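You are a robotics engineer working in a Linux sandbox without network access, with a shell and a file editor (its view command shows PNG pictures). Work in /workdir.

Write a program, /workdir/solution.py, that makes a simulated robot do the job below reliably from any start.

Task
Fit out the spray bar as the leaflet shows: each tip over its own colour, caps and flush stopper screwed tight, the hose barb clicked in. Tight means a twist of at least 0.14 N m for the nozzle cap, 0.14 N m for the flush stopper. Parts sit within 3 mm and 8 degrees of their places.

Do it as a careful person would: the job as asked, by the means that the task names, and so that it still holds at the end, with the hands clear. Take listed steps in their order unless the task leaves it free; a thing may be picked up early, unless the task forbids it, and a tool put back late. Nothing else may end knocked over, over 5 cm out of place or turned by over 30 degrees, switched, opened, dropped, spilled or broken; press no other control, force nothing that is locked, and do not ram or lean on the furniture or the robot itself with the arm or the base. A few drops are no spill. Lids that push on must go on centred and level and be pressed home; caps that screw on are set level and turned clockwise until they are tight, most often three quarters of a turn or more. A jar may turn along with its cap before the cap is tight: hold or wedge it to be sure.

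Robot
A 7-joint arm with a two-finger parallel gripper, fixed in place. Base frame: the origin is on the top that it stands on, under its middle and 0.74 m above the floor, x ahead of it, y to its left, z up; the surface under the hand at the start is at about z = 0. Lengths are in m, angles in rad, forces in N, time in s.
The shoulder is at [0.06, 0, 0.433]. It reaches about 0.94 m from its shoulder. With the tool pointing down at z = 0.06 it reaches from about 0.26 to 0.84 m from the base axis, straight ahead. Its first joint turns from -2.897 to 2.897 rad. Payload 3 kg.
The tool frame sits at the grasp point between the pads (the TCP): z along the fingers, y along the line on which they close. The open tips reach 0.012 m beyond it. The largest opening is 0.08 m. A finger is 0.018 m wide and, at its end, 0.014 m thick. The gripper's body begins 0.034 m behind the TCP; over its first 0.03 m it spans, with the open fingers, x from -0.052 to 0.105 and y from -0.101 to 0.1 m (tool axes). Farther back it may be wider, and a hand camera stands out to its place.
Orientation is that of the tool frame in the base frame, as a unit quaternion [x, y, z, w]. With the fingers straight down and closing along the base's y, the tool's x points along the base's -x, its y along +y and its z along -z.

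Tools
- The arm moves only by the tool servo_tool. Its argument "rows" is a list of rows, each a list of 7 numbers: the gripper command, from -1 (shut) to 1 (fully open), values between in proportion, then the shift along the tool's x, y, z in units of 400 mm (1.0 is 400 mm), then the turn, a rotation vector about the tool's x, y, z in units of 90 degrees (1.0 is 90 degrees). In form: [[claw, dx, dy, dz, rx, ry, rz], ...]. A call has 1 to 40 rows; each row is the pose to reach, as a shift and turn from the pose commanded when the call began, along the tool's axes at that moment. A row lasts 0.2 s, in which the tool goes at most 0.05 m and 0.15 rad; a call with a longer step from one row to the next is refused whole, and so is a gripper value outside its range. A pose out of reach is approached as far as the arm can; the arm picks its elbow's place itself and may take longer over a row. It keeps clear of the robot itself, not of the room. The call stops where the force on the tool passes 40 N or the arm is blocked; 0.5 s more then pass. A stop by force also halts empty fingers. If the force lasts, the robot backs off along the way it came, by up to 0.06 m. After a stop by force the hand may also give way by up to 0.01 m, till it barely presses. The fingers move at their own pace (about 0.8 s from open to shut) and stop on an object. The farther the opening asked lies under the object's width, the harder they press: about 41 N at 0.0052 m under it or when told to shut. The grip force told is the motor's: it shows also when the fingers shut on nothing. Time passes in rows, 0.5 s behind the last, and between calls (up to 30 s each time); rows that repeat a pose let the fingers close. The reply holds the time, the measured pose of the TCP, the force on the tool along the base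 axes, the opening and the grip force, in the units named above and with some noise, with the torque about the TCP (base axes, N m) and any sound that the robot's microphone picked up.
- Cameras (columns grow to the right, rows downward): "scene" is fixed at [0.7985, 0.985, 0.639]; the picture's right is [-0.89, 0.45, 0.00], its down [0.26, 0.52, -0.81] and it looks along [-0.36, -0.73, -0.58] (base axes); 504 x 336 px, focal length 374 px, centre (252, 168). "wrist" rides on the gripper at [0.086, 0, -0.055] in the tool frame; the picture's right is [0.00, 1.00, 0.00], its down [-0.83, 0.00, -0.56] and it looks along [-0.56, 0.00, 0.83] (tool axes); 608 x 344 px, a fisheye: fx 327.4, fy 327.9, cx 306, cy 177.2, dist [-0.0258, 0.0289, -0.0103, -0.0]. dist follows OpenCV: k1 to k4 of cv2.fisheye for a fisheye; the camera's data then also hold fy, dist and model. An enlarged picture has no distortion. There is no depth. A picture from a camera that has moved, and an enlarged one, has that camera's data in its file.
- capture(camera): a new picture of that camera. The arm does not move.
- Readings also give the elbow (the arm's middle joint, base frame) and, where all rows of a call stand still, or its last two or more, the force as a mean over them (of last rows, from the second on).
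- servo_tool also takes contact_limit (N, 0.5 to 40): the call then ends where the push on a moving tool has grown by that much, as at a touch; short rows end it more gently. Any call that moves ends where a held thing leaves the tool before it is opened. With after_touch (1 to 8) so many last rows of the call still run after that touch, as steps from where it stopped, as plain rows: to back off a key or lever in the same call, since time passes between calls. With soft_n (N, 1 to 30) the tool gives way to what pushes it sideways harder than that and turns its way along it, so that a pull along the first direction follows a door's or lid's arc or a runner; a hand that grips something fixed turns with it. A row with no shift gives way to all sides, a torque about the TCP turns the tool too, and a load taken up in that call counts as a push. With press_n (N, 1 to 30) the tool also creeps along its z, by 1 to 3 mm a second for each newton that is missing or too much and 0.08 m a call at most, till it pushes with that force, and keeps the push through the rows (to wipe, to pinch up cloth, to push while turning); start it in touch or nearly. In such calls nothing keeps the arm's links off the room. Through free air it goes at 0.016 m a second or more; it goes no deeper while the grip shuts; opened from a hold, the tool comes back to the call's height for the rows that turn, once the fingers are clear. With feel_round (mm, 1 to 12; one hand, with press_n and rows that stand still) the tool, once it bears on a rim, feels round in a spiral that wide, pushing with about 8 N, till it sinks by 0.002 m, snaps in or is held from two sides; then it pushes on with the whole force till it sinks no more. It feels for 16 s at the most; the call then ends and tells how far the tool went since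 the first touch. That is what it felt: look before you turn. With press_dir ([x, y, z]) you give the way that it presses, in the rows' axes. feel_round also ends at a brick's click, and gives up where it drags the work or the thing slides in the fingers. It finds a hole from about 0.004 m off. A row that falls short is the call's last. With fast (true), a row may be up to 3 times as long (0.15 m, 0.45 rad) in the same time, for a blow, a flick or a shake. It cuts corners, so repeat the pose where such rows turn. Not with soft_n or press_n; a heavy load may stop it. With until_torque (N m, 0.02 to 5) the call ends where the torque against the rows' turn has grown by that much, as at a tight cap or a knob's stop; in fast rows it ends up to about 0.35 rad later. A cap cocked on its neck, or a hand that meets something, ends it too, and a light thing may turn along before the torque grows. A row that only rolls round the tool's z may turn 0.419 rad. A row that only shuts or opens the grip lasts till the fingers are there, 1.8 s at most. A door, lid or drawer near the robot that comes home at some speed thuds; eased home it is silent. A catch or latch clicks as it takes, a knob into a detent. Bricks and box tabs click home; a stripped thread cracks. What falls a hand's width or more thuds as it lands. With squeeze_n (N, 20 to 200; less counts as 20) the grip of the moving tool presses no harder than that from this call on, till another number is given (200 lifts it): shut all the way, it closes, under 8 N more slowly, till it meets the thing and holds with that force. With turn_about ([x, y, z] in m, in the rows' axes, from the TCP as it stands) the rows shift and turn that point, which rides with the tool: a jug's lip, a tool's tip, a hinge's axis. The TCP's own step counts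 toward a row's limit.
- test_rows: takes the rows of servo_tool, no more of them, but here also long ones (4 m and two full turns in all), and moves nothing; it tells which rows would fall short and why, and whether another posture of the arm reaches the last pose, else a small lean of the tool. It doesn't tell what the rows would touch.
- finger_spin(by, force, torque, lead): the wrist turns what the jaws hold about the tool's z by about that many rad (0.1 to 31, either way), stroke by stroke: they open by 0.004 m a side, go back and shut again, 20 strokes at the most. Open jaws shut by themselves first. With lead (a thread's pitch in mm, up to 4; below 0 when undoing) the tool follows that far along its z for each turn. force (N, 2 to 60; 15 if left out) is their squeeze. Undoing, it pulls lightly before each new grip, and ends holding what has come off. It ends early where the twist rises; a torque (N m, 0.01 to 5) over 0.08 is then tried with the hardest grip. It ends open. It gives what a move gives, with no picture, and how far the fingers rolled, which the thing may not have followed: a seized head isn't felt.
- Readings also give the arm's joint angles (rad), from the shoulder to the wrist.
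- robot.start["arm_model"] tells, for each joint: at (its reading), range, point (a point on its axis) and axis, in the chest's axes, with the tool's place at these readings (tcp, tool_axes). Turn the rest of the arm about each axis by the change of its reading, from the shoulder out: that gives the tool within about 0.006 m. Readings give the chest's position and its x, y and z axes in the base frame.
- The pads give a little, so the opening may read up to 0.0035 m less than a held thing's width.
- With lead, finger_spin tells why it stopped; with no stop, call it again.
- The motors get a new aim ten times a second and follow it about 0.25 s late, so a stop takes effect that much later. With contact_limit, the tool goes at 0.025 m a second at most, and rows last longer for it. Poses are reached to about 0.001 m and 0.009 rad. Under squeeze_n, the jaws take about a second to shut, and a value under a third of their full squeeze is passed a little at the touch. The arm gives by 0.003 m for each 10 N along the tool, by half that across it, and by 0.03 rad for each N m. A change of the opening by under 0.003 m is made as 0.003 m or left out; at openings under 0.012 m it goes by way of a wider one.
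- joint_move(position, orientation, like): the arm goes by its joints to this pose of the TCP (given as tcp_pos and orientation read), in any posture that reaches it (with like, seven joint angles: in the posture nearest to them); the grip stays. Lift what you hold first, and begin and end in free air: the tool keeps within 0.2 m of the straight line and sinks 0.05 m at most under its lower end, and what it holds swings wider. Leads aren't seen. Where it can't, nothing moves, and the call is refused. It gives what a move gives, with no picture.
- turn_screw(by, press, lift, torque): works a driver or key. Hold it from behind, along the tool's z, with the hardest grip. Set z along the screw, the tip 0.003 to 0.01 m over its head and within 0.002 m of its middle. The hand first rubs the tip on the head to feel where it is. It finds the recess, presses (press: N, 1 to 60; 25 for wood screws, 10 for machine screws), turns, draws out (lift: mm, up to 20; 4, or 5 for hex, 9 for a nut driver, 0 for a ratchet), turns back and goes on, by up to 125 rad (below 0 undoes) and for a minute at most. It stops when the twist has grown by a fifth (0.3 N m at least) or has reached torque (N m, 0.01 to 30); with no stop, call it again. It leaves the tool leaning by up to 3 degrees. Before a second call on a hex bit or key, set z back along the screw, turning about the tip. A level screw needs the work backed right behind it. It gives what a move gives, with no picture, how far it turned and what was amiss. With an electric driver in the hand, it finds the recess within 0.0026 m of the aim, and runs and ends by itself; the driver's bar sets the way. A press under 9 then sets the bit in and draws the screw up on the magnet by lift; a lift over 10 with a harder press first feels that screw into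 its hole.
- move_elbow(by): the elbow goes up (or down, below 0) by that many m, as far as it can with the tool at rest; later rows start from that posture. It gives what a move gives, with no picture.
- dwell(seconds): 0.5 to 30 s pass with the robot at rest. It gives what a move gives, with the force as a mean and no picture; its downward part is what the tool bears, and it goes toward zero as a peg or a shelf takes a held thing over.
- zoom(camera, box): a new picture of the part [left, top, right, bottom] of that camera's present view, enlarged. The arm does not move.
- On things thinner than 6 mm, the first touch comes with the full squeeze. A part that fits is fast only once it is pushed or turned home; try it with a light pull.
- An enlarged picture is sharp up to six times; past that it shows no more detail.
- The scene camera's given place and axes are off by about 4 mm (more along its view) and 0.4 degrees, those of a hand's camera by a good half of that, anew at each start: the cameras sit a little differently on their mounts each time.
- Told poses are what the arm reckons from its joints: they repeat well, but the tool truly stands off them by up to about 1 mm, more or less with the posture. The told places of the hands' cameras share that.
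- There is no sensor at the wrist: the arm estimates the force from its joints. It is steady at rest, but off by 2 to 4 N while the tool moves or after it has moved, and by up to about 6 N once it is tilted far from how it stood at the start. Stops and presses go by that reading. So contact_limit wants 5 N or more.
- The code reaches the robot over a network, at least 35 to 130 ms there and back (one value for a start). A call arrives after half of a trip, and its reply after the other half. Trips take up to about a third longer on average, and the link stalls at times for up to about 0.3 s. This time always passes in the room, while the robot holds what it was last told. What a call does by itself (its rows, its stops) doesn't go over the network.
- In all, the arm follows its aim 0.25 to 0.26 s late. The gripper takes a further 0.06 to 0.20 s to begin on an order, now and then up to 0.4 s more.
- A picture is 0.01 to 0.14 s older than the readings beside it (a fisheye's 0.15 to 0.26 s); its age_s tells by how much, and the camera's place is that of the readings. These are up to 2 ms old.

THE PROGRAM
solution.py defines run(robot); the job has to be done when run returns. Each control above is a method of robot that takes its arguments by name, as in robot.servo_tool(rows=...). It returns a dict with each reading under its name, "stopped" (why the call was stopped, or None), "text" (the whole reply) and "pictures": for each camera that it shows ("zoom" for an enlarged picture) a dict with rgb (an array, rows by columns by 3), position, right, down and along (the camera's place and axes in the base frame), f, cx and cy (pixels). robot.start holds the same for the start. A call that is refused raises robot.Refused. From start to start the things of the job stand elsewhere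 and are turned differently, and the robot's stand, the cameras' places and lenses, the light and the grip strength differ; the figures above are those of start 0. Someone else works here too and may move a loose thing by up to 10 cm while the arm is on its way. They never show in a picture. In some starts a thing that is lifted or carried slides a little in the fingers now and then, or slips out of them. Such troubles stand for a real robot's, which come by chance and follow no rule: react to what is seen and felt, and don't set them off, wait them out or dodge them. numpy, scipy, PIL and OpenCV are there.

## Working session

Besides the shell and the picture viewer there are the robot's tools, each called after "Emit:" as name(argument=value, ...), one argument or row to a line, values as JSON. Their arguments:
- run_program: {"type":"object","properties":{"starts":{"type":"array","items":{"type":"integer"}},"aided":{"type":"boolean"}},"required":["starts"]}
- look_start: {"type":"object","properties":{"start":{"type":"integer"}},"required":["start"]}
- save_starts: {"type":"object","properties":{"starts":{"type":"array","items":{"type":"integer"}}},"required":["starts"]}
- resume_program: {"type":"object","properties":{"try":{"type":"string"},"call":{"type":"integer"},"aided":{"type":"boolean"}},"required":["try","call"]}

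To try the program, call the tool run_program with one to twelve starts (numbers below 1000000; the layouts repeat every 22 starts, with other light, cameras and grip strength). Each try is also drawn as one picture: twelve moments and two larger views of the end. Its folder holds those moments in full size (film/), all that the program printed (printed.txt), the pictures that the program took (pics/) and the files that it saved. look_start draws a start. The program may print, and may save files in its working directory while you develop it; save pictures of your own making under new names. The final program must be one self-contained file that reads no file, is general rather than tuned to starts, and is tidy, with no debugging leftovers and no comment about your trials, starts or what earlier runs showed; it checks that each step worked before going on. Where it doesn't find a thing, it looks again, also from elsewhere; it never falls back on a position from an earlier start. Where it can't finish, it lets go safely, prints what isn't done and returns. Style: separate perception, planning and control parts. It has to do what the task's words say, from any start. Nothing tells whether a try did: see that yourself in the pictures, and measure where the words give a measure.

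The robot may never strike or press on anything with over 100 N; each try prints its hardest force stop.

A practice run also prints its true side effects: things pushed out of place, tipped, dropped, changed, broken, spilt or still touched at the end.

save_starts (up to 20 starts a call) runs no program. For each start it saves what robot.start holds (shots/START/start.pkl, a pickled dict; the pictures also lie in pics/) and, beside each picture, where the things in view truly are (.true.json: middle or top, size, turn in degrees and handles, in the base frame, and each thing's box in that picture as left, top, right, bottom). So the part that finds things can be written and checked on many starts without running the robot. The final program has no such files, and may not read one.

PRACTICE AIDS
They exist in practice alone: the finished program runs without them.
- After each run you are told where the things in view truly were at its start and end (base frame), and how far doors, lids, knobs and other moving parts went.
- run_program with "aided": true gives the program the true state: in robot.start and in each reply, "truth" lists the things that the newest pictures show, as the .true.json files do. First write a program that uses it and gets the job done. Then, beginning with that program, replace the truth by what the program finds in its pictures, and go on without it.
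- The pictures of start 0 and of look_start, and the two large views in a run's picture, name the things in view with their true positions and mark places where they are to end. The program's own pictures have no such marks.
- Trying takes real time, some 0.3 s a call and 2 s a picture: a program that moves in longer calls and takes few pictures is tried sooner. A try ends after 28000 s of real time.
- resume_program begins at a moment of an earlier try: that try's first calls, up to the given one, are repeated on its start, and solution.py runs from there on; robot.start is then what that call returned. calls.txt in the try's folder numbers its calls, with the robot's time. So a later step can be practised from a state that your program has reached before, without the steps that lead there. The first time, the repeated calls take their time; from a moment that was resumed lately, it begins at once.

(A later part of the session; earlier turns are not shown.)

```bash
cd /workdir && sed -n 331,600p src/f_plan.py; cat tools/wrap.py tools/stress.py
```

```text
        way = eye.told.R @ [0, np.sin(np.radians(aside)), np.cos(np.radians(aside))]
        slant = np.degrees(angle_between(way, UP))
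        probes = target + np.vstack([ring(8 * MM, 0, 6), [0, 0, 0]]) + 3 * MM * UP
        ways = []
        choices = itertools.product(range(0, 360, 20), (0, -0.5, 0.5, 1, 1.6), (1, 0.8, 1.3), rolls)
        for yaw, more, farther, roll in choices:
            R = tool_axes(np.radians(yaw), np.radians(tilt + more * leeway - slant)) @ turn(np.radians(roll) * way)
            ray = R @ way
            camera = target - farther * distance * ray
            alike = sum(max(0, 1 - angle_between(ray, other) / 0.8) for other in unlike)
            cost = abs(more) + 3 * abs(np.log(farther)) + 3 * alike
            ways.append(Way([Pose(camera - R @ eye.told.p, R)], gap, cost, camera))
        for way in ways:
            way.cost += np.inf if way.poses[0].p[2] < self.room.level + 0.06 else 0
        found = itertools.islice(self.sift(ways, least=0.015), 30)
        return sorted(found, key=lambda way: way.cost + 5 * (1 - self.room.in_sight(way.note, probes)))

    def grasps(self, thing, poses):
        """Ways to the poses, with the width held as their note: from above, along the fingers or low from the side."""
        ways = []
        for pose, width, cost in () if thing.kind is SEAL and not thing.standing else poses:
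            cost += self._distrust(pose)
            side = unit(np.cross(pose.R[:, 1], UP))
            tracks = [([0.06 * UP], 0), ([0.06 * UP - 0.035 * pose.axis, -0.035 * pose.axis], 0.6)]
            tracks += [([0.06 * UP + s * side, 0.003 * UP + s * side, 0.002 * UP], 1.2) for s in (-0.035, 0.035)]
            for (play, narrow), (track, awkward) in itertools.product(((12 * MM, 0), (5 * MM, 0.8)), tracks):
                ways.append(Way([pose.shifted(shift) for shift in track] + [pose],
                                width + play, cost + narrow + awkward, width))
        return self.sift(ways, lambda way: in_hand(thing, way.poses[-1]))

    def _distrust(self, pose):
        """A cost for poses like those that have failed."""
        return sum(4 * (pose.R[:, 1] @ miss.R[:, 1]) ** 8 * max(0, 1 - angle_between(pose.axis, miss.axis) / 0.6)
                   for miss in self.misses if np.linalg.norm(pose.p - miss.p) < 0.015)

    def placings(self, load, width, seat, step=15, drop=7 * MM):
        """Ways that set the held part down in the seat's pose, turned about the vertical as suits the arm.

        Where the fingers can't go all the way down, the way ends a little higher and the part is to drop.
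        """
        middle = seat.apply(load.kind.centre)
        goals = [seat.turned(spin * UP, middle) for spin in np.radians(np.arange(0, 360, step))]
        poses = [goal @ load.pose.inverse() for goal in goals]
        (p, R), rises = stacked(poses), np.arange(0, drop + 0.1 * MM, 0.5 * MM)
        clear = np.array([np.minimum(*self.room.hand_gaps(p + rise * UP, R, hand_balls(width))) > 0.6 * MM
                          for rise in rises])
        ways = [Way([pose.shifted((rise + 0.045) * UP), pose.shifted(rise * UP)], width + 8 * MM,
                    100 * rise + angle_between(pose.axis, -UP) ** 2, goal)
                for pose, goal, rise, possible in zip(poses, goals, rises[clear.argmax(0)], clear.any(0)) if possible]
        return self.sift(ways, least=0.3 * MM)

    def transfers(self, thing, seat):
        """Yields the grasps from which a part can be brought to its seat, roughly the cheapest first."""
        grasps, placings = itertools.islice(self.grasps(thing, grasp_poses(thing)), 64), {}
        while batch := list(itertools.islice(grasps, 8)):
            for grasp in batch:
                load = in_hand(thing, grasp.poses[-1])
                key = grasp.note, *np.round(load.pose.axis, 1)
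                if key not in placings:
                    placings[key] = next(self.placings(load, grasp.note, seat), None)
                grasp.cost += placings[key].cost if placings[key] else np.inf
            yield from sorted((grasp for grasp in batch if grasp.cost < np.inf), key=lambda grasp: grasp.cost)

    def stagings(self, load, width, places, seat):
        """Yields ways to lay the held part down at one of the places, first so that it can go on to the seat."""
        spare = []
        for place, R in itertools.product(places, restings(load)):
            for way in itertools.islice(self.placings(load, width, load.kind.resting(place, R), 45, 14 * MM), 4):
                if len(spare) < 24 and not next(self.transfers(Thing(load.kind, way.note), seat), None):
                    spare.append(way)
                elif len(spare) < 24:
                    yield way
        yield from spare

    def shoves(self, thing, facing):
        """Yields ways to bring a part that the fingers can't get round into the open; their note tells the manner.

        The hand comes square to the facing, or at even steps from it.
        """
        yaws = facing + np.radians(np.arange(0, 360, 15))
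        plans = sorted([*self._drags(thing, yaws), *self._nips(thing, yaws), *self._pushes(thing, yaws)],
                       key=lambda plan: plan[0])
        for first in range(0, len(plans), 1000):
            ways = []
            for cost, manner, pose, gap, stroke in plans[first:first + 1000]:
                shifts = {"drag": (stroke + 0.05 * UP, stroke + 3 * MM * UP, 3 * MM * UP, 0),
                          "nip": (stroke + 0.05 * UP, stroke, 0),
                          "push": (0.05 * UP - 0.035 * pose.axis, -0.035 * pose.axis, 0, stroke)}[manner]
                ways.append(Way([*map(pose.shifted, shifts)], gap, cost, manner))
            yield from self.sift(ways)

    def _roomy(self, thing, choices, margin):
        """Those of the poses, each with its opening and cost, that keep the hand off the room and the part."""
        choices, itself = list(choices), Room(self.room.level, thing.solids)
        for opening in {gap for _, gap, _ in choices}:
            group, balls = [choice for choice in choices if choice[1] == opening], hand_balls(opening)
            (p, R), left = stacked([pose for pose, _, _ in group]), np.arange(len(group))
            for room, some, least in ((self.room, balls[::12], 0), (self.room, balls, 1.3 * MM), (itself, balls, margin)):
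                gaps, heights = room.hand_gaps(p[left], R[left], some)
                left = left[(gaps > least) & (heights > 0)]
            yield from ((pose, gap, cost + self._distrust(pose)) for pose, gap, cost in (group[k] for k in left))

    def _sliding(self, thing, stroke):
        """A cost for sliding the part so far: for scraping on the way, and for being hemmed in at the end."""
        points, track = thing.pose.apply(thing.kind.skin), np.linspace(0, 1, 9)[:, None, None] * stroke
        gaps = self.room.distance(points + track + 2 * MM * UP, np.zeros(len(points)))
        before, after = (self.room.hemming(thing.middle + shift) for shift in (0, stroke))
        return (2 * max(0, min(gaps[0], MM) - gaps.min()) / MM + 0.5 * crowding(gaps[-1], FAR)
                + after + 2 * max(0, after - before))

    def _drags(self, thing, yaws):
        """Plans to press a fingertip on a part and draw it along, if it can over no plate's edge."""
        pulls = [length * flat(yaw) for length in (0.03, 0.055) for yaw in yaws]
        costs = []
        for pull in pulls:
            under = [*thing.middle[:2], thing.floor - 3 * MM] + np.linspace(0, 1.3, 12)[:, None, None] * pull
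            borne = self.room.distance(under, np.zeros(1)) < 0
            costs.append(self._sliding(thing, pull) + rolling(thing, pull) + 8 * (borne.all() != borne.any()))
        for pose, gap, cost in self._roomy(thing, pressing_poses(thing, yaws), -0.7 * MM):
            yield from ((cost + costs[k], "drag", pose, gap, pulls[k]) for k in np.argsort(costs)[:8])

    def _nips(self, thing, yaws):
        """Plans to catch a bit of the part between the pads and draw it straight back."""
        for yaw in () if thing.kind is SEAL and not thing.standing else yaws:
            pulls = [(pull, self._sliding(thing, pull)) for pull in (-0.03 * flat(yaw), -0.055 * flat(yaw))]
            for pose, gap, cost in self._roomy(thing, nipping_poses(thing, yaw), 0.5 * MM):
                yield from ((cost + more, "nip", pose, gap, pull) for pull, more in pulls if gap <= 0.08)

    def _pushes(self, thing, yaws):
        """Plans to push a part along or over with one finger. Short strokes do little good."""
        for way in map(flat, yaws):
            strokes = [(length * MM * way, self._sliding(thing, length * MM * way) + max(0, 20 - length) / 3)
                       for length in (7, 11, 18, 28, 40)]
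            strokes = [(stroke, cost + rolling(thing, way)) for stroke, cost in strokes if cost < 18]
            for pose, gap, cost in self._roomy(thing, pushing_poses(thing, way, yaws) if strokes else (), 0.5 * MM):
                yield from ((cost + more, "push", pose, gap, stroke) for stroke, more in strokes)

    def pats(self, seal):
        """Ways to bring the fingertips down on a seal, either side of the strainer's stem."""
        top = seal.pose.p + (2 * SEAL.centre[2] + FINGER.points[:, 2].max() + 1.5 * MM) * UP
        poses = [Pose(top, tool_axes(yaw)) for yaw in np.radians(np.arange(0, 360, 22.5))]
        ways = [Way([pose.shifted(0.03 * UP), pose], 11 * MM, self._distrust(pose)) for pose in poses]
        return self.sift(ways, least=0)

    def route(self, goal, gap, load=None):
        """Legs that lead to the goal posture along straight, free lines of the joints; None if there are none.

        A leg is the posture at its end, and whether the tool is to be steered there rather than swung by a joint move.
        """
        balls, ends = hand_balls(gap, load), np.array([self.posture, goal])
        end_gaps, end_heights = self._posture_gaps(ends, balls)

        def free(postures):
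            away = np.abs(postures[:, None] - ends).max(2)
            gaps, heights = self._posture_gaps(postures, balls)
            return ((gaps >= np.minimum(0.012, (end_gaps - 1.5 * MM + 0.03 * away).min(1)))
                    & (heights >= np.minimum(0.04, (end_heights - 2 * MM + 0.03 * away).min(1))))

        nodes, known = ends, {}
        for source in (self._stopovers, self._detours):
            more = source(ends)
            nodes = np.vstack([nodes, more[free(more)] if len(more) else more])
            if chain := self._search(nodes, free, known):
                return [leg for a, b in zip(chain, chain[1:]) for leg in self._legs(nodes[a], nodes[b])]
        return None

    def _manners(self, q):
        """For each two postures: whether their line runs low, and whether steering leads to about its end."""
        heights = self.kinematics.forward((q[:, None] + q).reshape(-1, 7) / 2)[0][:, 2].reshape(len(q), -1)
        low = np.diag(heights) < HIGH
        idle = np.abs(np.sum((q[:, None] - q) * self.kinematics.idle_motion(q), axis=-1))
        return low[:, None] | low | (heights < HIGH - 0.01), np.maximum(idle, idle.T) < 0.35

    def _search(self, nodes, free, known):
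        """The best chain of free lines from the first node to the second. Lines are tested only as needed."""
        lengths, (low, steerable) = np.abs(nodes[:, None] - nodes).max(2), self._manners(nodes)
        heights = self.kinematics.forward(nodes)[0][:, 2]
        costs = lengths + 0.8 + 10 * (low & ~steerable) + 15 * np.maximum(0, heights - 0.2)
        while len(known) < 150:
            for (a, b), passable in known.items():
                costs[a, b] = costs[a, b] if passable else np.inf
            before = dijkstra(costs, indices=0, return_predecessors=True)[1]
            if before[1] < 0:
                break
            chain = [1]
            while chain[0]:
                chain.insert(0, before[chain[0]])
            for a, b in zip(chain, chain[1:]):
                if (a, b) not in known:
                    known[a, b] = free(np.linspace(nodes[a], nodes[b], int(lengths[a, b] / 0.03) + 4)).all()
                if not known[a, b]:
                    break
            else:
                return chain
        return None

    def _detours(self, ends):
        """Postures strewn about the ends and between them."""
        chance = np.random.default_rng(0)
        shares = np.clip(chance.uniform(-0.5, 1.5, (120, 1)), 0, 1)
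        postures = ends[0] + shares * (ends[1] - ends[0]) + chance.normal([0, -0.2, 0, -0.2, 0, 0, 0], 0.3, (120, 7))
        return np.clip(postures, self.kinematics.low + 0.1, self.kinematics.high - 0.1)

    def _stopovers(self, ends):
        """Postures over either end, and upright ones between and beside them."""
        p, R = self.kinematics.forward(ends)[:2]
        lifted = [(Pose(p[k] + rise * UP, R[k]), ends[k]) for k in (0, 1)
                  for rise in (0.04, max(HIGH + 2 * MM - p[k, 2], 0.08), 0.24)]
        for share, height in itertools.product((0, 0.33, 0.67, 1), (0.2, 0.38)):
            seed = ends[0] + share * (ends[1] - ends[0])
            place, axes = (x[0] for x in self.kinematics.forward(seed)[:2])
            upright = tool_axes(heading(np.cross(axes[:, 1], UP)))
            for reach in (np.clip(np.hypot(*place[:2]), 0.36, 0.7), 0.42):
                lifted.append((Pose(reach * flat(heading(place)) + height * UP, upright), seed))
        q, ok = self.kinematics.inverse([pose for pose, _ in lifted], np.array([seed for _, seed in lifted]))
        return q[ok]

    def _posture_gaps(self, q, balls):
        p, R, points, axes = self.kinematics.forward(q)
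        gaps, heights = self.room.hand_gaps(p, R, balls)
        return np.minimum(gaps, self.room.arm_gaps(points, axes)), heights

    def _legs(self, a, b):
        """A low line is steered if it can be, else cut into short joint moves.

        Others are cut till the tool goes fairly straight.
        """
        low, steerable = (manner[0, 1] for manner in self._manners(np.array([a, b])))
        if low and steerable:
            return [(b, True)]
        if low:
            return [(q, False) for q in np.linspace(a, b, int(np.abs(b - a).max() / 0.6) + 2)[1:]]
        p = self.kinematics.forward(np.linspace(a, b, 20))[0]
        stray = np.linalg.norm(p - np.linspace(p[0], p[-1], len(p)), axis=1).max()
        if stray < 0.14 and p[:, 2].min() > min(p[[0, -1], 2]) - 0.03:
            return [(b, False)]
        return self._legs(a, (a + b) / 2) + self._legs((a + b) / 2, b)


def room_of(site, without=None):
    """The room as far as it is known. Before the bar is found, anything may stand about up to 0.29 m high."""
    if site.bar is None:
        return Room(0.29, STAND)
    things = [thing for thing in (*site.loose, *site.fitted, *site.unchecked.values()) if thing is not without]
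    padded = [(piece, site.bar.pose) for piece in BEYOND] + ([(LEAFLET, site.leaflet)] if site.leaflet else [])
    return Room(site.bar.level, site.furniture + [solid for thing in things for solid in thing.solids], padded)


def free_places(site, views, near):
    """Places on bare table, within easy reach and well clear of everything, the handiest first."""
    grid = level_grid(site.bar.pose.p, 0.5, 0.005)
    bare, seen = from_above(views, grid, lambda view: view.evidence("table"))
    room = ndimage.distance_transform_edt(seen & (bare > 0.5)) * 0.005
    places, room = grid[::4, ::4].reshape(-1, 3), room[::4, ::4].ravel()
    x, y, _ = site.bar.pose.local(places).T
    apart = np.min([np.linalg.norm(places - thing.middle, axis=1) for thing in site.loose]
                   + [np.full(len(places), 0.13)], axis=0)
    costs = (np.linalg.norm(places - near, axis=1) + 3 * np.maximum(0, np.abs(np.hypot(*places[:, :2].T) - 0.52) - 0.1)
             + 8 * np.maximum(0, 0.14 - np.hypot(np.maximum(0, np.abs(x) - 0.2), y)) + 3 * (0.13 - apart)
             + 8 * np.maximum(0, 0.06 - room) + 2 * np.maximum(0, -y - 0.05))
    return places[[k for k in np.argsort(costs) if room[k] > 0.03 and apart[k] > 0.05]]


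# ======================= development only: tracing
import pickle as _pk, functools as _ft
np.set_printoptions(precision=4, suppress=True, linewidth=200)
_LOG=[]; _T0=time.time(); _S={}; _TR=open('trace.txt','w')
def _p(*a):
    print(*a,file=_TR,flush=True)
def _d(x):
    if isinstance(x,Thing):
        return '<%s %s fl%.1f tilt%.0f yaw%.0f m%.2f>'%(x.kind.name,np.round(x.middle*1000,1),x.floor*1000,np.degrees(angle_between(x.pose.axis,UP)),np.degrees(heading(x.pose.R[:,0] if abs(x.pose.axis[2])>0.9 else x.pose.axis)),x.match)
    if isinstance(x,Way):
        R=x.poses[-1].R; return '<way %s c%.1f pitch%.0f yaw%.0f n%d gap%.0f>'%(np.round(x.poses[-1].p*1000,1),x.cost,-np.degrees(np.arcsin(R[2,0])),np.degrees(heading(np.cross(R[:,1],UP))),len(x.poses),x.gap*1000)
    if isinstance(x,(Kind,Port)): return x.name
    if isinstance(x,Pose): return str(np.round(x.p*1000,1))
    if isinstance(x,View): return '<view %d>'%getattr(x,'n',-1)
    if isinstance(x,(float,np.floating)): return '%.4f'%x
    if isinstance(x,(list,tuple)): return '['+' '.join(map(_d,x[:3]))+']' if len(x)<6 else '[%d]'%len(x)
    return str(x)[:60] if isinstance(x,(int,str,bool,type(None),np.ndarray)) else type(x).__name__
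def _wrap(owner,name,show=True):
    f=getattr(owner,name) if not isinstance(owner,dict) else owner[name]
    @_ft.wraps(f)
    def g(*a,**k):
        t=time.time(); args=' '.join(_d(x) for x in a[(0 if isinstance(owner,dict) else 1):])
        if show is None: _p('>>',name,args)
        try: r=f(*a,**k)
        except Exception as e:
            _p('  !',name,type(e).__name__,e); raise
        if show: _p('  ',name,args,'->',_d(r),'(%.1fs)'%(time.time()-t))
        return r
    owner.__setitem__(name,g) if isinstance(owner,dict) else setattr(owner,name,g)
_KEYS=('clock','tcp_pos','orientation','wrist_force','moment','finger_gap','finger_force','joint angles','elbow','chest position','chest axes','joints allow','truth','mean force','stops so far')
class _Robot:
    def __init__(s,r): s.r=r; s.start=r.start; s.Refused=r.Refused; s.n=0; s.truth=r.start.get('truth')
    def __getattr__(s,name):
        def f(**k):
            s.n+=1; t=time.time()
            try: l=getattr(s.r,name)(**k)
            except s.Refused as e: _p('   #%d'%s.n,name,'REFUSED',e); raise
            if name=='test_rows':
                if 'every row' not in l['text']: _p('     #%d'%s.n,l['text'][:150])
                return l
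            if name=='zoom': s.truth=l.get('truth'); return l
            x=[y[:110] for y in l['text'].split('\n') if not y.startswith(_KEYS)]
            if x: _S.setdefault('sounds',[]).append(x)
            _p('     #%d'%s.n,name[:5],len(k.get('rows',[])),{a:b for a,b in k.items() if a not in('rows','position','orientation','like')} or '','t%.0f'%l['clock'],np.round(np.array(l['tcp_pos'])*1000,1),'F',l['wrist_force'],'Mz',l['moment'][2],'gap',round(l['finger_gap']*1000,1),'q7',l['joint angles'][6],
               'qerr%.2f'%np.abs(np.array(k['like'])-l['joint angles']).max() if 'like' in k else '',x or '','(%.1fs)'%(time.time()-t))
            return l
        return f
_pic=Scout.picture
def _picture(self,box):
    v=_pic(self,box); v.n=len(_LOG); _S['scout']=self
    _LOG.append(dict(jpg=cv2.imencode('.png',v.rgb)[1],f=v.f,c=v.centre,tool=(v.tool.p,v.tool.R),gap=v.gap,call=self.robot.n,truth=self.robot.truth,q=self.arm.posture,
        loose=[(t.kind.name,t.pose.p,t.pose.R,t.match) for t in self.site.loose],fitted=[(t.kind.name,t.pose.p,t.pose.R,t.match) for t in self.site.fitted]))
    tr=self.robot.truth or []
    c=v.on_level(v.frame/2,0.03); near=[t for t in tr if 'leaflet' not in t['name'] and np.linalg.norm(v.project(np.array(t['centre']))-v.frame/2)<130] if v.f>900 else []
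    _p('     #%d'%self.robot.n,'view',v.n,*['TRUE %s %s tilt%s yaw%s z%s'%(t['name'],t['centre'],t['tilt'],t['yaw'],t.get('foot_top_z')) for t in near])
    return v
Scout.picture=_picture
_fih=fit_in_hand
def fit_in_hand(view,load):
    t=time.time(); r=_fih(view,load); _LOG[view.n]['load']=[(x.kind.name,x.pose.p,x.pose.R,x.match) for x in(load,r)]
    _p('   in hand',_d(Thing(r.kind,view.tool@r.pose,r.match)),'moved',np.round((r.middle-load.middle)*1000,1),np.round(np.degrees(rotvec_of(r.pose.R@load.pose.R.T)),1),'(%.1fs)'%(time.time()-t)); return r
_fit=fit
def fit(views,thing,*a,**k):
    r=_fit(views,thing,*a,**k)
    if _sys._getframe(1).f_code.co_name in('pick','sits_right'): _p('   fit',_d(views),_d(r),'moved',np.round((r.middle-thing.middle)*1000,1))
    return r
import sys as _sys
_cal=calibrate
def calibrate(eye,kin,bar,S,M):
    mount,o,b,res=out=_cal(eye,kin,bar,S,M); m=eye.told.inverse()@mount; a=np.round(heading(b.pose.R[:,0])/(np.pi/4))*np.pi/4
    _p('   calib',len(S),len(M),'bar',np.round(b.pose.p@turn(a*UP)*1000,1),'%.2f'%np.degrees(heading(b.pose.R[:,0])),'mount',np.round(m.p*1000,1),np.round(rotvec_of(m.R)*1000,1),'joints',np.round(o*1000,1),'res %.2f %.2f'%(1000*np.sqrt(np.mean(res**2)),1000*res.max())); return out
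for _n in('seal_state','sits_right','find_bar','find_leaflet','find_rack'): _wrap(globals(),_n)
for _n in('go','examine'): _wrap(Scout,_n)
_wrap(Site,'take_in'); _wrap(Arm,'feel_along')
for _n in('clear_bar','do','pick','put','lay_down','screw_down','press_home','drag','check_seat','check_seal','pat_down'): _wrap(Fitter,_n,None)
_wrap(Scout,'scan',None); _wrap(Fitter,'twist')
_steer=Arm.steer
def steer(self,q):
    a=self.posture; r=_steer(self,q); _p('   steer dq',np.round(q-a,2),'qoff %.2f'%np.abs(self.posture-q).max(),r or ''); return r
Arm.steer=steer
_ex=Scout.explore
def _explore(self):
    _ex(self)
    for t in self.site.loose: _p('   loose',_d(t),np.round(self.site.bar.pose.local(t.middle)[:2],3))
Scout.explore=_explore
_MAXSET=12; _print=print
def print(*a,**k):
    _print(*a,**k)
    if _sys._getframe(1).f_code.co_name=='work':
        _p('>> setback',*a); _S['setbacks']=_S.get('setbacks',0)+1
        if _S['setbacks']>_MAXSET: raise DeadEnd('dev abort')
_run=run
def run(robot):
    try: _run(_Robot(robot))
    finally:
        sc=_S.get('scout'); print('real %.0f s'%(time.time()-_T0),'views',len(_LOG))
        if sc and sc.site.bar:
            P=lambda p:p and (p.p,p.R)
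            _pk.dump(dict(views=_LOG,start=robot.start,mount=P(sc.eye.mount),table=sc.eye.table,bar=P(sc.site.bar.pose),joints=sc.arm.offsets,leaflet=P(sc.site.leaflet),racks=[P(sc.site.racks.get(k)) for k in RACKS]),open('log.pkl','wb'))

# ======================= development only: forced drops, one for each kind
_MAXSET=1000
_pick0=Fitter.pick; _dropped=set(); _RNG=None; _skip=set(); _WHICH={}
def _pick(self,thing,grasps):
    global _RNG
    if _RNG is None:
        _RNG=np.random.default_rng(int(abs(self.arm.robot.start['tcp_pos'][0])*1e6))
        _WHICH.update({k:NOZZLES[_RNG.integers(3)] for k in('strainer','seal','tip','cap')},barb=INLET,stopper=FLUSH)
    _pick0(self,thing,grasps)
    kind,port=self.steps_left()[0]; key=kind.name.split()[-1]
    if key in _dropped or (_WHICH[key] is not port and _WHICH[key] not in _skip): return
    _dropped.add(key)
    seat=self.site.seat(kind,port); arm=self.arm
    way=next(self.scout.planner().placings(arm.load,arm.gap,seat),None)
    route=way and self.scout.planner().route(way.posture,arm.gap,arm.load)
    if route and _RNG.random()>0.4:
        qs=[arm.posture]+[q for q,_ in route]; L=np.cumsum([0]+[np.abs(b-a).max()+0.3 for a,b in zip(qs,qs[1:])]); s=_RNG.random()*L[-1]
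        k=min(np.searchsorted(L,s)-1,len(route)-1); k=max(k,0); f=(s-L[k])/(L[k+1]-L[k])
        arm.travel(route[:k]+[(qs[k]+f*(qs[k+1]-qs[k]),route[k][1])])
    load=arm.load; _p('>> DROP',kind.name,np.round(arm.pose.p*1000),'bar frame',np.round(self.site.bar.pose.local(arm.pose.p)*1000))
    arm.open(arm.gap+8*MM); arm.servo([np.zeros(6)]*3); arm.grip(); arm.load=load
    raise Setback('DROP')
Fitter.pick=_pick
_left0=Fitter.steps_left
Fitter.steps_left=lambda self:[s for s in _left0(self) if s[1] not in _skip]
_work0=Fitter.work; _do0=Fitter.do; _tries=collections.Counter()
def _do(self,kind,port):
    if port not in self.site.unchecked:
        _tries[kind,port]+=1
        if _tries[kind,port]>6: raise DeadEnd('too many tries')
    _do0(self,kind,port)
Fitter.do=_do
def _work(self):
    while self.steps_left():
        try: _work0(self)
        except DeadEnd as e:
            kind,port=self.steps_left()[0]; _print('FAIL',kind.name,port.name,e); _p('>> FAIL',kind.name,port.name,e); _skip.add(port); self.stand_clear(); self.arm.load=None
Fitter.work=_work
def print(*a,**k):
    if _sys._getframe(1).f_code.co_name=='work': _p('>> setback',*a)
    else: _print(*a,**k)
```

```bash
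cd /workdir && cat tools/at.py tools/dev.py tools/ed.py; ls tools /tmp/*.py; ls runs/048_start240 runs/048_start240/pics | head -20; cat runs/048_start240/printed.txt | tail
```

```text
"""at.py RUN x,y,z half COLS [first last]: crops of the kept wrist pictures (clean runs too) that show a place"""
import sys,glob,json,cv2,numpy as np
r,P,half,cols=sys.argv[1],np.array([*map(float,sys.argv[2].split(','))]),float(sys.argv[3]),int(sys.argv[4]); lo,hi=(map(int,sys.argv[5:7]) if len(sys.argv)>5 else (0,9999)); T=[]
for f in sorted(glob.glob('runs/%s/pics/*zoom.json'%r)):
    n=int(f.split('/')[-1].split('_')[0]); c=json.load(open(f)); d=P-np.array(c['position']); z=d@c['along']
    if z<0.03 or not lo<=n<=hi: continue
    u,v=c['cx']+c['f']*(d@c['right'])/z,c['cy']+c['f']*(d@c['down'])/z; im=cv2.imread(f[:-4]+'png')
    if 5<u<im.shape[1]-5 and 5<v<im.shape[0]-5:
        s=110/(c['f']/z*half); t=cv2.warpAffine(im,np.array([[s,0,110-s*u],[0,s,110-s*v]]),(220,220),flags=cv2.INTER_CUBIC); t=np.clip(t*1.3,0,255).astype(np.uint8); cv2.putText(t,str(n),(3,14),0,0.5,(0,255,255),1); T.append(t)
print(len(T)); T=[T[int(k)] for k in np.linspace(0,len(T)-1,min(len(T),cols*3))]; T+=[T[0]*0]*(-len(T)%cols)
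cv2.imwrite('/tmp/m.png',np.vstack([np.hstack(T[k:k+cols]) for k in range(0,len(T),cols)]))
"""exec'd by the offline scripts: loads src and adds drawing helpers"""
import glob,pickle,sys,time
for _f in sorted(glob.glob('src/[a-z]_*.py')): exec(compile(open(_f).read(),_f,'exec'))
from tools.data import *
from tools.mont import mont
np.set_printoptions(precision=4,suppress=True,linewidth=170)
def view_of(l,eye): return View(l['pic'],tool_pose(l['arm']),l['arm']['finger_gap'],eye)
def bgr(v): return np.ascontiguousarray(v.rgb[...,::-1])
def draw_solids(im,v,solids,c=(0,255,0)):
    for piece,pose in solids:
        cv2.polylines(im,[cv2.convexHull(np.round(np.clip(v.project(pose.apply(piece.points)),-1e4,1e4)*16).astype(np.int32))],True,c,1,cv2.LINE_AA,4)
    return im
def draw_thing(im,v,t,c=(0,255,0),others=()):
    _,px,_=outline(v,t,others)
    for p in px: cv2.circle(im,tuple(np.round(p*16).astype(int)),10,c,-1,cv2.LINE_AA,4)
    return im
def crop(im,c,h,out=None):
    o=out or 2*h; z=o/(2*h)
    return cv2.warpAffine(im,np.array([[z,0,o/2-z*c[0]],[0,z,o/2-z*c[1]]]),(o,o),flags=cv2.INTER_CUBIC)
def label(im,t,row=0): cv2.putText(im,t,(3,13+14*row),0,0.45,(0,255,255),1); return im
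def tilt_of(p): return np.degrees(angle_between(p.axis,UP))
CAL=pickle.load(open('/workdir/tools/calib.pkl','rb'))
def setup(r):
    L=log(r); eye=Eye(L[-1]['start']); eye.learn_table([view_of(l,eye) for l in L if l['tag']=='over'])
    c=CAL[r]; eye.mount=Pose(c[0],c[1]); return L,eye,Bar(Pose(c[2],c[3]),dict(zip(NOZZLES,('yellow','purple','green'))))
def zoomed(v,P,half,out=600,gain=1.5):
    import copy; v=copy.copy(v); c=v.project(P); h=half*v.scale(P); z=out/(2*h)
    im=crop(np.clip(bgr(v)*gain,0,255).astype(np.uint8),c,h,out); v.centre=(v.centre-c)*z+out/2; v.f*=z; v.frame=np.array([out,out]); return im,v
def start0():
    L=pickle.load(open('runs/007_start0/log.pkl','rb')); eye=Eye(pickle.load(open('shots/0/start.pkl','rb')))
    eye.learn_table([view_of(l,eye) for l in L[32:]])
    bar=Bar(Pose(np.array([0.435,0.2717,0]),turn(np.pi/4*UP)),{},{})
    P=dict(F=FLUSH,Y=NOZZLES[0],P=NOZZLES[1],G=NOZZLES[2],I=INLET)
    S=[find_bore(view_of(l,eye),bar,P[l['tag'][4]],0.006) for l in L if l['tag'].startswith('port')]
    S=[s for s in S if s and angle_between(s.view.camera.R@s.place,-UP)>0.3]
    bar,res=calibrate(eye,bar,S); return L,eye,bar,res
KN={'nozzle strainer':STRAINER,'rubber seal':SEAL,'nozzle cap':CAP,'hose barb':BARB,'flush stopper':STOPPER,**{p+' nozzle tip':k for p,k in TIPS.items()}}
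LEAF={r:Pose(*x) for r,x in pickle.load(open('/workdir/tools/leaf.pkl','rb')).items()}
def true_things(r,L=None):
    """things from the truth; lying ones by the pictures"""
    L,eye,bar=setup(r); out=[]
    for t in L[-1]['truth']:
        if t['name'] not in KN: continue
        k=KN[t['name']]
        if t['tilt']==0 and not k.winged: out.append(Thing(k,Pose(np.array([*t['centre'][:2],t['foot_top_z'][0]]),np.eye(3)))); continue
        V=[view_of(l,eye) for l in L if l['tag'] in(t['name'],'survey')]; V=[v for v in V if v.holds(v.project(np.array(t['centre'])),15) and not v.cover(v.fingers,3)[tuple(v.project(np.array(t['centre'])).astype(int)[::-1])]]
        V.sort(key=lambda v:-v.f); fl=0.005*(t['foot_top_z'][0]>0.003) if t['tilt']==0 else 0.005*(t['centre'][2]>0.0125)
        f=identify(V[:1],k,np.array([*t['centre'][:2],fl]),bar.solids,0.012)
        out.append(Thing(k,f.pose.shifted([0,0,fl-f.floor]),f.match))
    return out
KB={k.name:k for k in KINDS}
def load(run):
    """a dev run's log: (log, eye, site, view getter)"""
    r=sorted(glob.glob('runs/%s*'%run))[-1] if not run.startswith('runs') else run
    G=pickle.load(open(r+'/log.pkl','rb')); eye=Eye(G['start']); eye.table=G['table']; eye.mount=Pose(*G['mount']); site=Site()
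    site.bar=Bar(Pose(*G['bar']),{}); site.leaflet=G['leaflet'] and Pose(*G['leaflet'])
    site.racks={k:Pose(site.bar.pose.apply(np.append(k.place,0)*MM),site.bar.pose.R) for k in RACKS}
    def V(n):
        l=G['views'][n]; site.loose,site.fitted=([Thing(KB[k],Pose(p,R),m) for k,p,R,m in l[x]] for x in('loose','fitted'))
        v=View(dict(rgb=cv2.imdecode(l['jpg'],1),f=l['f'],cx=l['c'][0],cy=l['c'][1]),Pose(*l['tool']),l['gap'],eye); v.n=n; v.truth=l['truth']
        v.loads=[Thing(KB[k],v.tool@Pose(p,R),m) for k,p,R,m in l.get('load',[])]
        return v
    return G,eye,site,V
def sheet(ims,cols,out='/tmp/m.png'):
    ims=list(ims); ims+=[np.zeros_like(ims[0])]*(-len(ims)%cols); cv2.imwrite(out,np.vstack([np.hstack(ims[i:i+cols]) for i in range(0,len(ims),cols)]))
def draw_terms(im,w,v,t,others=(),span=0.6*MM):
    P,px,nr=outline(v,t,others); off,cl=find_edges(v,t.kind.paint,px,nr,max(span*v.scale(t.middle),2))
    for p,o,c,n in zip(w.project(P),off,cl,nr):
        good=c>0.5 and abs(o)/v.scale(t.middle)<0.4*MM
        cv2.circle(im,tuple(np.round(p*16).astype(int)),20,(0,255,0) if good else (0,255,255) if c>0.5 else (0,0,255),-1,cv2.LINE_AA,4)
    return im
def world(r,upto=14):
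    """layout r with the first upto parts fitted: site, planner factory, kinematics"""
    L,eye,bar=setup(r); site=Site(); site.bar=bar; site.leaflet=LEAF[r]
    site.racks={k:Pose(bar.pose.apply(np.append(k.place,0)*MM),bar.pose.R) for k in RACKS}
    kin=Kinematics(L[-1]['start']); q=kin.inverse([Pose(bar.pose.p+0.25*UP,tool_axes(heading(bar.pose.p)+np.pi))])[0][0]
    steps=[(k,p) for ks in([STRAINER]*3,[SEAL]*3,[TIPS[c] for c in('yellow','purple','green')],[CAP]*3) for k,p in zip(ks,NOZZLES)]+[(BARB,INLET),(STOPPER,FLUSH)]
    site.fitted=[Thing(k,site.seat(k,p,True)) for k,p in steps[:upto]]; site.surveys=[view_of(l,eye) for l in L if l['tag']=='survey']
    return site,lambda without=None:Planner(kin,room_of(site,without),q,[]),eye
RUNS=sorted(glob.glob('runs/01[34]_*'))
def recal(run):
    """an old run's log with the new calibration applied"""
    G,eye,site,V=load(run); S=[]; kin=Kinematics(G['start'])
    for n in range(5,min(26,len(G["views"]))):
        v=V(n)
        if G['views'][n]['loose']: break
        if v.f<1000: continue
        p=min(PORTS,key=lambda p:np.linalg.norm(v.project(site.bar.mouth(p))-v.frame/2)); s=find_bore(v,site.bar,p,3*MM)
        if s is not None: S.append(Sighting(p,v,G['views'][n]['q'],s))
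    M=[m for v in [V(n) for n in range(8) if V(n).f<700] for m in find_pads(v)]
    eye.mount,off,site.bar,res=calibrate(eye,kin,site.bar,S,M)
    def W(n):
        v=V(n); e=kin.errors([G['views'][n]['q']],off)[0]; v.tool=e@v.tool; v.loads=[Thing(t.kind,e@t.pose,t.match) for t in v.loads]; return v
    return G,eye,site,W
def sub(path,*pairs):
    path='/workdir/src/'+path if '/' not in path else path; s=open(path).read()
    for a,b in zip(pairs[::2],pairs[1::2]):
        if isinstance(a,tuple):
            i=s.index(a[0]); j=s.index(a[1],i+1) if a[1] else len(s); s=s[:i]+b+s[j:]
        else:
            assert s.count(a)==1,(s.count(a),a); s=s.replace(a,b)
    open(path,'w').write(s)
/tmp/a.py
/tmp/b.py
/tmp/c.py
/tmp/cmp.py
/tmp/cmp2.py
/tmp/dims.py
/tmp/e.py
/tmp/f.py
/tmp/far.py
/tmp/o.py
/tmp/o2.py
/tmp/plan.py
/tmp/prof.py
/tmp/res.py
/tmp/sl.py
/tmp/spot.py
/tmp/stress.py
/tmp/t.py
/tmp/t0.py
/tmp/unused.py
/tmp/x.py
/tmp/x1.py

tools:
at.py
both.py
build.sh
calib.pkl
case.py
cut.sh
data.py
dev.py
drags.py
ed.py
fails.py
fold.py
inhand.py
layouts.py
leaf.pkl
mc.py
mc2.py
mc3.py
mc4.py
mem.py
mont.py
picks.py
plan.py
resume.py
seals.py
seen.py
seq.py
show.py
slips.py
sstate.py
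stress.py
sum.py
things.pkl
third.py
tr.sh
two.sh
where.py
wrap.py
runs/048_start240:
calls.txt
film
film.png
pics
printed.txt
solution.py

runs/048_start240/pics:
000_scene.json
000_scene.png
000_wrist.json
000_wrist.png
005_zoom.json
005_zoom.png
006_zoom.json
006_zoom.png
010_zoom.json
010_zoom.png
012_zoom.json
seal, first nozzle: it slipped out of the fingers
Giving up: no seal can be found
Not done: seal (third nozzle), yellow tip (first nozzle), purple tip (middle nozzle), green tip (third nozzle), cap (first nozzle), cap (middle nozzle), cap (third nozzle), hose barb (IN), flush stopper (FLUSH)
```

```bash
cd /workdir && cat /tmp/sl.py; cat tools/sstate.py tools/fails.py tools/slips.py tools/cut.sh; ls -t /tmp/*.py | head -5
```

```text
import glob,re,pickle,numpy as np
for r in sorted(glob.glob('runs/0[2-4]*_start*')):
    if r[5:8] in('039','040','043','044','045'): continue
    try: L=open(r+'/trace.txt',errors='ignore').read().split('\n'); G=pickle.load(open(r+'/log.pkl','rb'))
    except Exception: continue
    bp,bR=G['bar']; pick=None; seen=False
    for i,l in enumerate(L):
        if l.startswith('>> pick'): pick=(l[9:22],np.array([*map(float,re.search(r'\[([^\]]+)\]',l)[1].split())])); seen=False; stage='pick'; t0=None
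        if l.startswith('>> ') and pick: stage=l.split()[1]
        if 'squeeze' in l and pick and t0 is None: t0=float(re.search(r' t(\d+)',l)[1])
        if 'left the tool' in l and l.lstrip().startswith('#') and pick and not seen and stage in('pick','put'):
            m=re.search(r' t(\d+) \[([^\]]+)\]',l); P=np.array([*map(float,m[2].split())]); seen=True
            print(r[5:],pick[0],stage,'dt %.0f'%(float(m[1])-(t0 or 0)),'from origin %.0f'%np.linalg.norm((P-pick[1])[:2]),'bar',np.round((P-bp*1000)@bR))
"""sstate.py RUNGLOB : the scores of every seal check in these dev runs"""
exec(open('tools/dev.py').read())
import re
for r in sorted(glob.glob('runs/%s'%sys.argv[1])):
    try: G,eye,site,V=load(r)
    except FileNotFoundError: continue
    out=[]
    for l in open(r+'/trace.txt',errors='ignore'):
        m=re.match(r'   seal_state <view (\d+)> .* (\w+) nozzle -> (\w+)',l)
        if not m: continue
        v=V(int(m[1])); port=[p for p in NOZZLES if p.name.startswith(m[2])][0]
        strainer=Thing(STRAINER,site.seat(STRAINER,port,True)); seal=Thing(SEAL,site.seat(SEAL,port))
        body=[(piece,pose) for piece,pose in site.bar.solids if np.linalg.norm(pose.apply(piece.points.mean(0))-seal.middle)<0.06]
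        out.append('%s:%s %.2f/%.2f'%(m[1],m[3][0],paint_agrees(v,strainer,body+seal.solids),paint_agrees(v,strainer,body)))
    print(r[5:],*out,flush=True)
"""fails.py RUNGLOB : for each FAIL, where the part was last seen (bar frame), and pictures of it"""
exec(open('tools/dev.py').read())
import re
ims=[]
for r in sorted(glob.glob('runs/%s'%sys.argv[1])):
    L=open(r+'/trace.txt',errors='ignore').read().split('\n')
    for i,l in enumerate(L):
        if not l.startswith('>> FAIL'): continue
        G,eye,site,V=load(r); j=max(k for k in range(i) if L[k].startswith('>> DROP')); name=l[8:].split()[0]
        E=[(k,re.search(r'-> <[a-z ]+\[([^\]]+)\] (.*)>',L[k])) for k in range(j,i) if L[k].startswith('   examine') and '-> <' in L[k] and name in L[k]]
        print(r[5:],l[8:60],'|',L[j][-28:],'| drags',sum(x.startswith('>> drag') for x in L[j:i]),collections.Counter(x[11:].split(': ')[-1][:25] for x in L[j:i] if x.startswith('>> setback')).most_common(3))
        for k,m in E[:1]+E[-1:]:
            P=np.array([*map(float,m[1].split())])*MM; print('    ',np.round(site.bar.pose.local(P)*1000),m[2])
            n=[int(x[1]) for x in (re.search(r'#\d+ view (\d+)',y) for y in L[k-25:k]) if x][-2:]
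            ims+=[label(zoomed(V(a),P,0.045,210)[0],'%s %d'%(r[-3:],a)) for a in n]
sheet(ims,4)
import glob,re,sys
for r in sorted(x for p in sys.argv[1:] for x in glob.glob('/workdir/runs/%s*'%p)):
    try: L=open(r+'/trace.txt').read().split('\n')
    except: continue
    held=None; kind=''; prev=None
    for i,l in enumerate(L):
        if l.startswith('>> pick'): kind=re.search(r'<(.*?) \[',l)[1]; at=re.search(r'\[(.*?)\]',l)[1]
        if l.startswith('>> '): phase=l.split()[1]
        m=re.search(r'#(\d+) (servo|joint).* t(\d+) \[(.*?)\].*gap ([\d.]+)',l)
        if not m: continue
        g=float(m[5])
        if 'squeeze' in l: held=g if g>1 else None; t0=int(m[3]); k=0
        elif held:
            k+=1
            if g<1: print(r[-12:],kind,'from',at,'|',phase,'#'+m[1],m[2],'k',k,'dt',int(m[3])-t0,'between',prev,'and',m[4]); held=None
            elif g>held+3: held=None
        prev=m[4]
#!/bin/sh
# cut.sh RUN PATTERN N [SKIP] : N condensed lines of the trace from the (SKIP+1)-th match on
f=runs/$1/trace.txt; n=$(grep -n -- "$2" $f | sed -n "$((${4:-0}+1))p" | cut -d: -f1); n=$((n-${B:-0}))
sed -n "$n,$((n+$3))p" $f | sed 's/TRUE nozzle strainer/S/g; s/TRUE rubber seal/R/g; s/TRUE //g; s/Mz [-0-9.]* //; s/q7 [-0-9.]* //; s/contact_limit/cl/; s/  */ /g; s/\[ /[/g' | cut -c1-${W:-170}
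/tmp/sl.py
/tmp/t.py
/tmp/prof.py
/tmp/cmp.py
/tmp/cmp2.py
```

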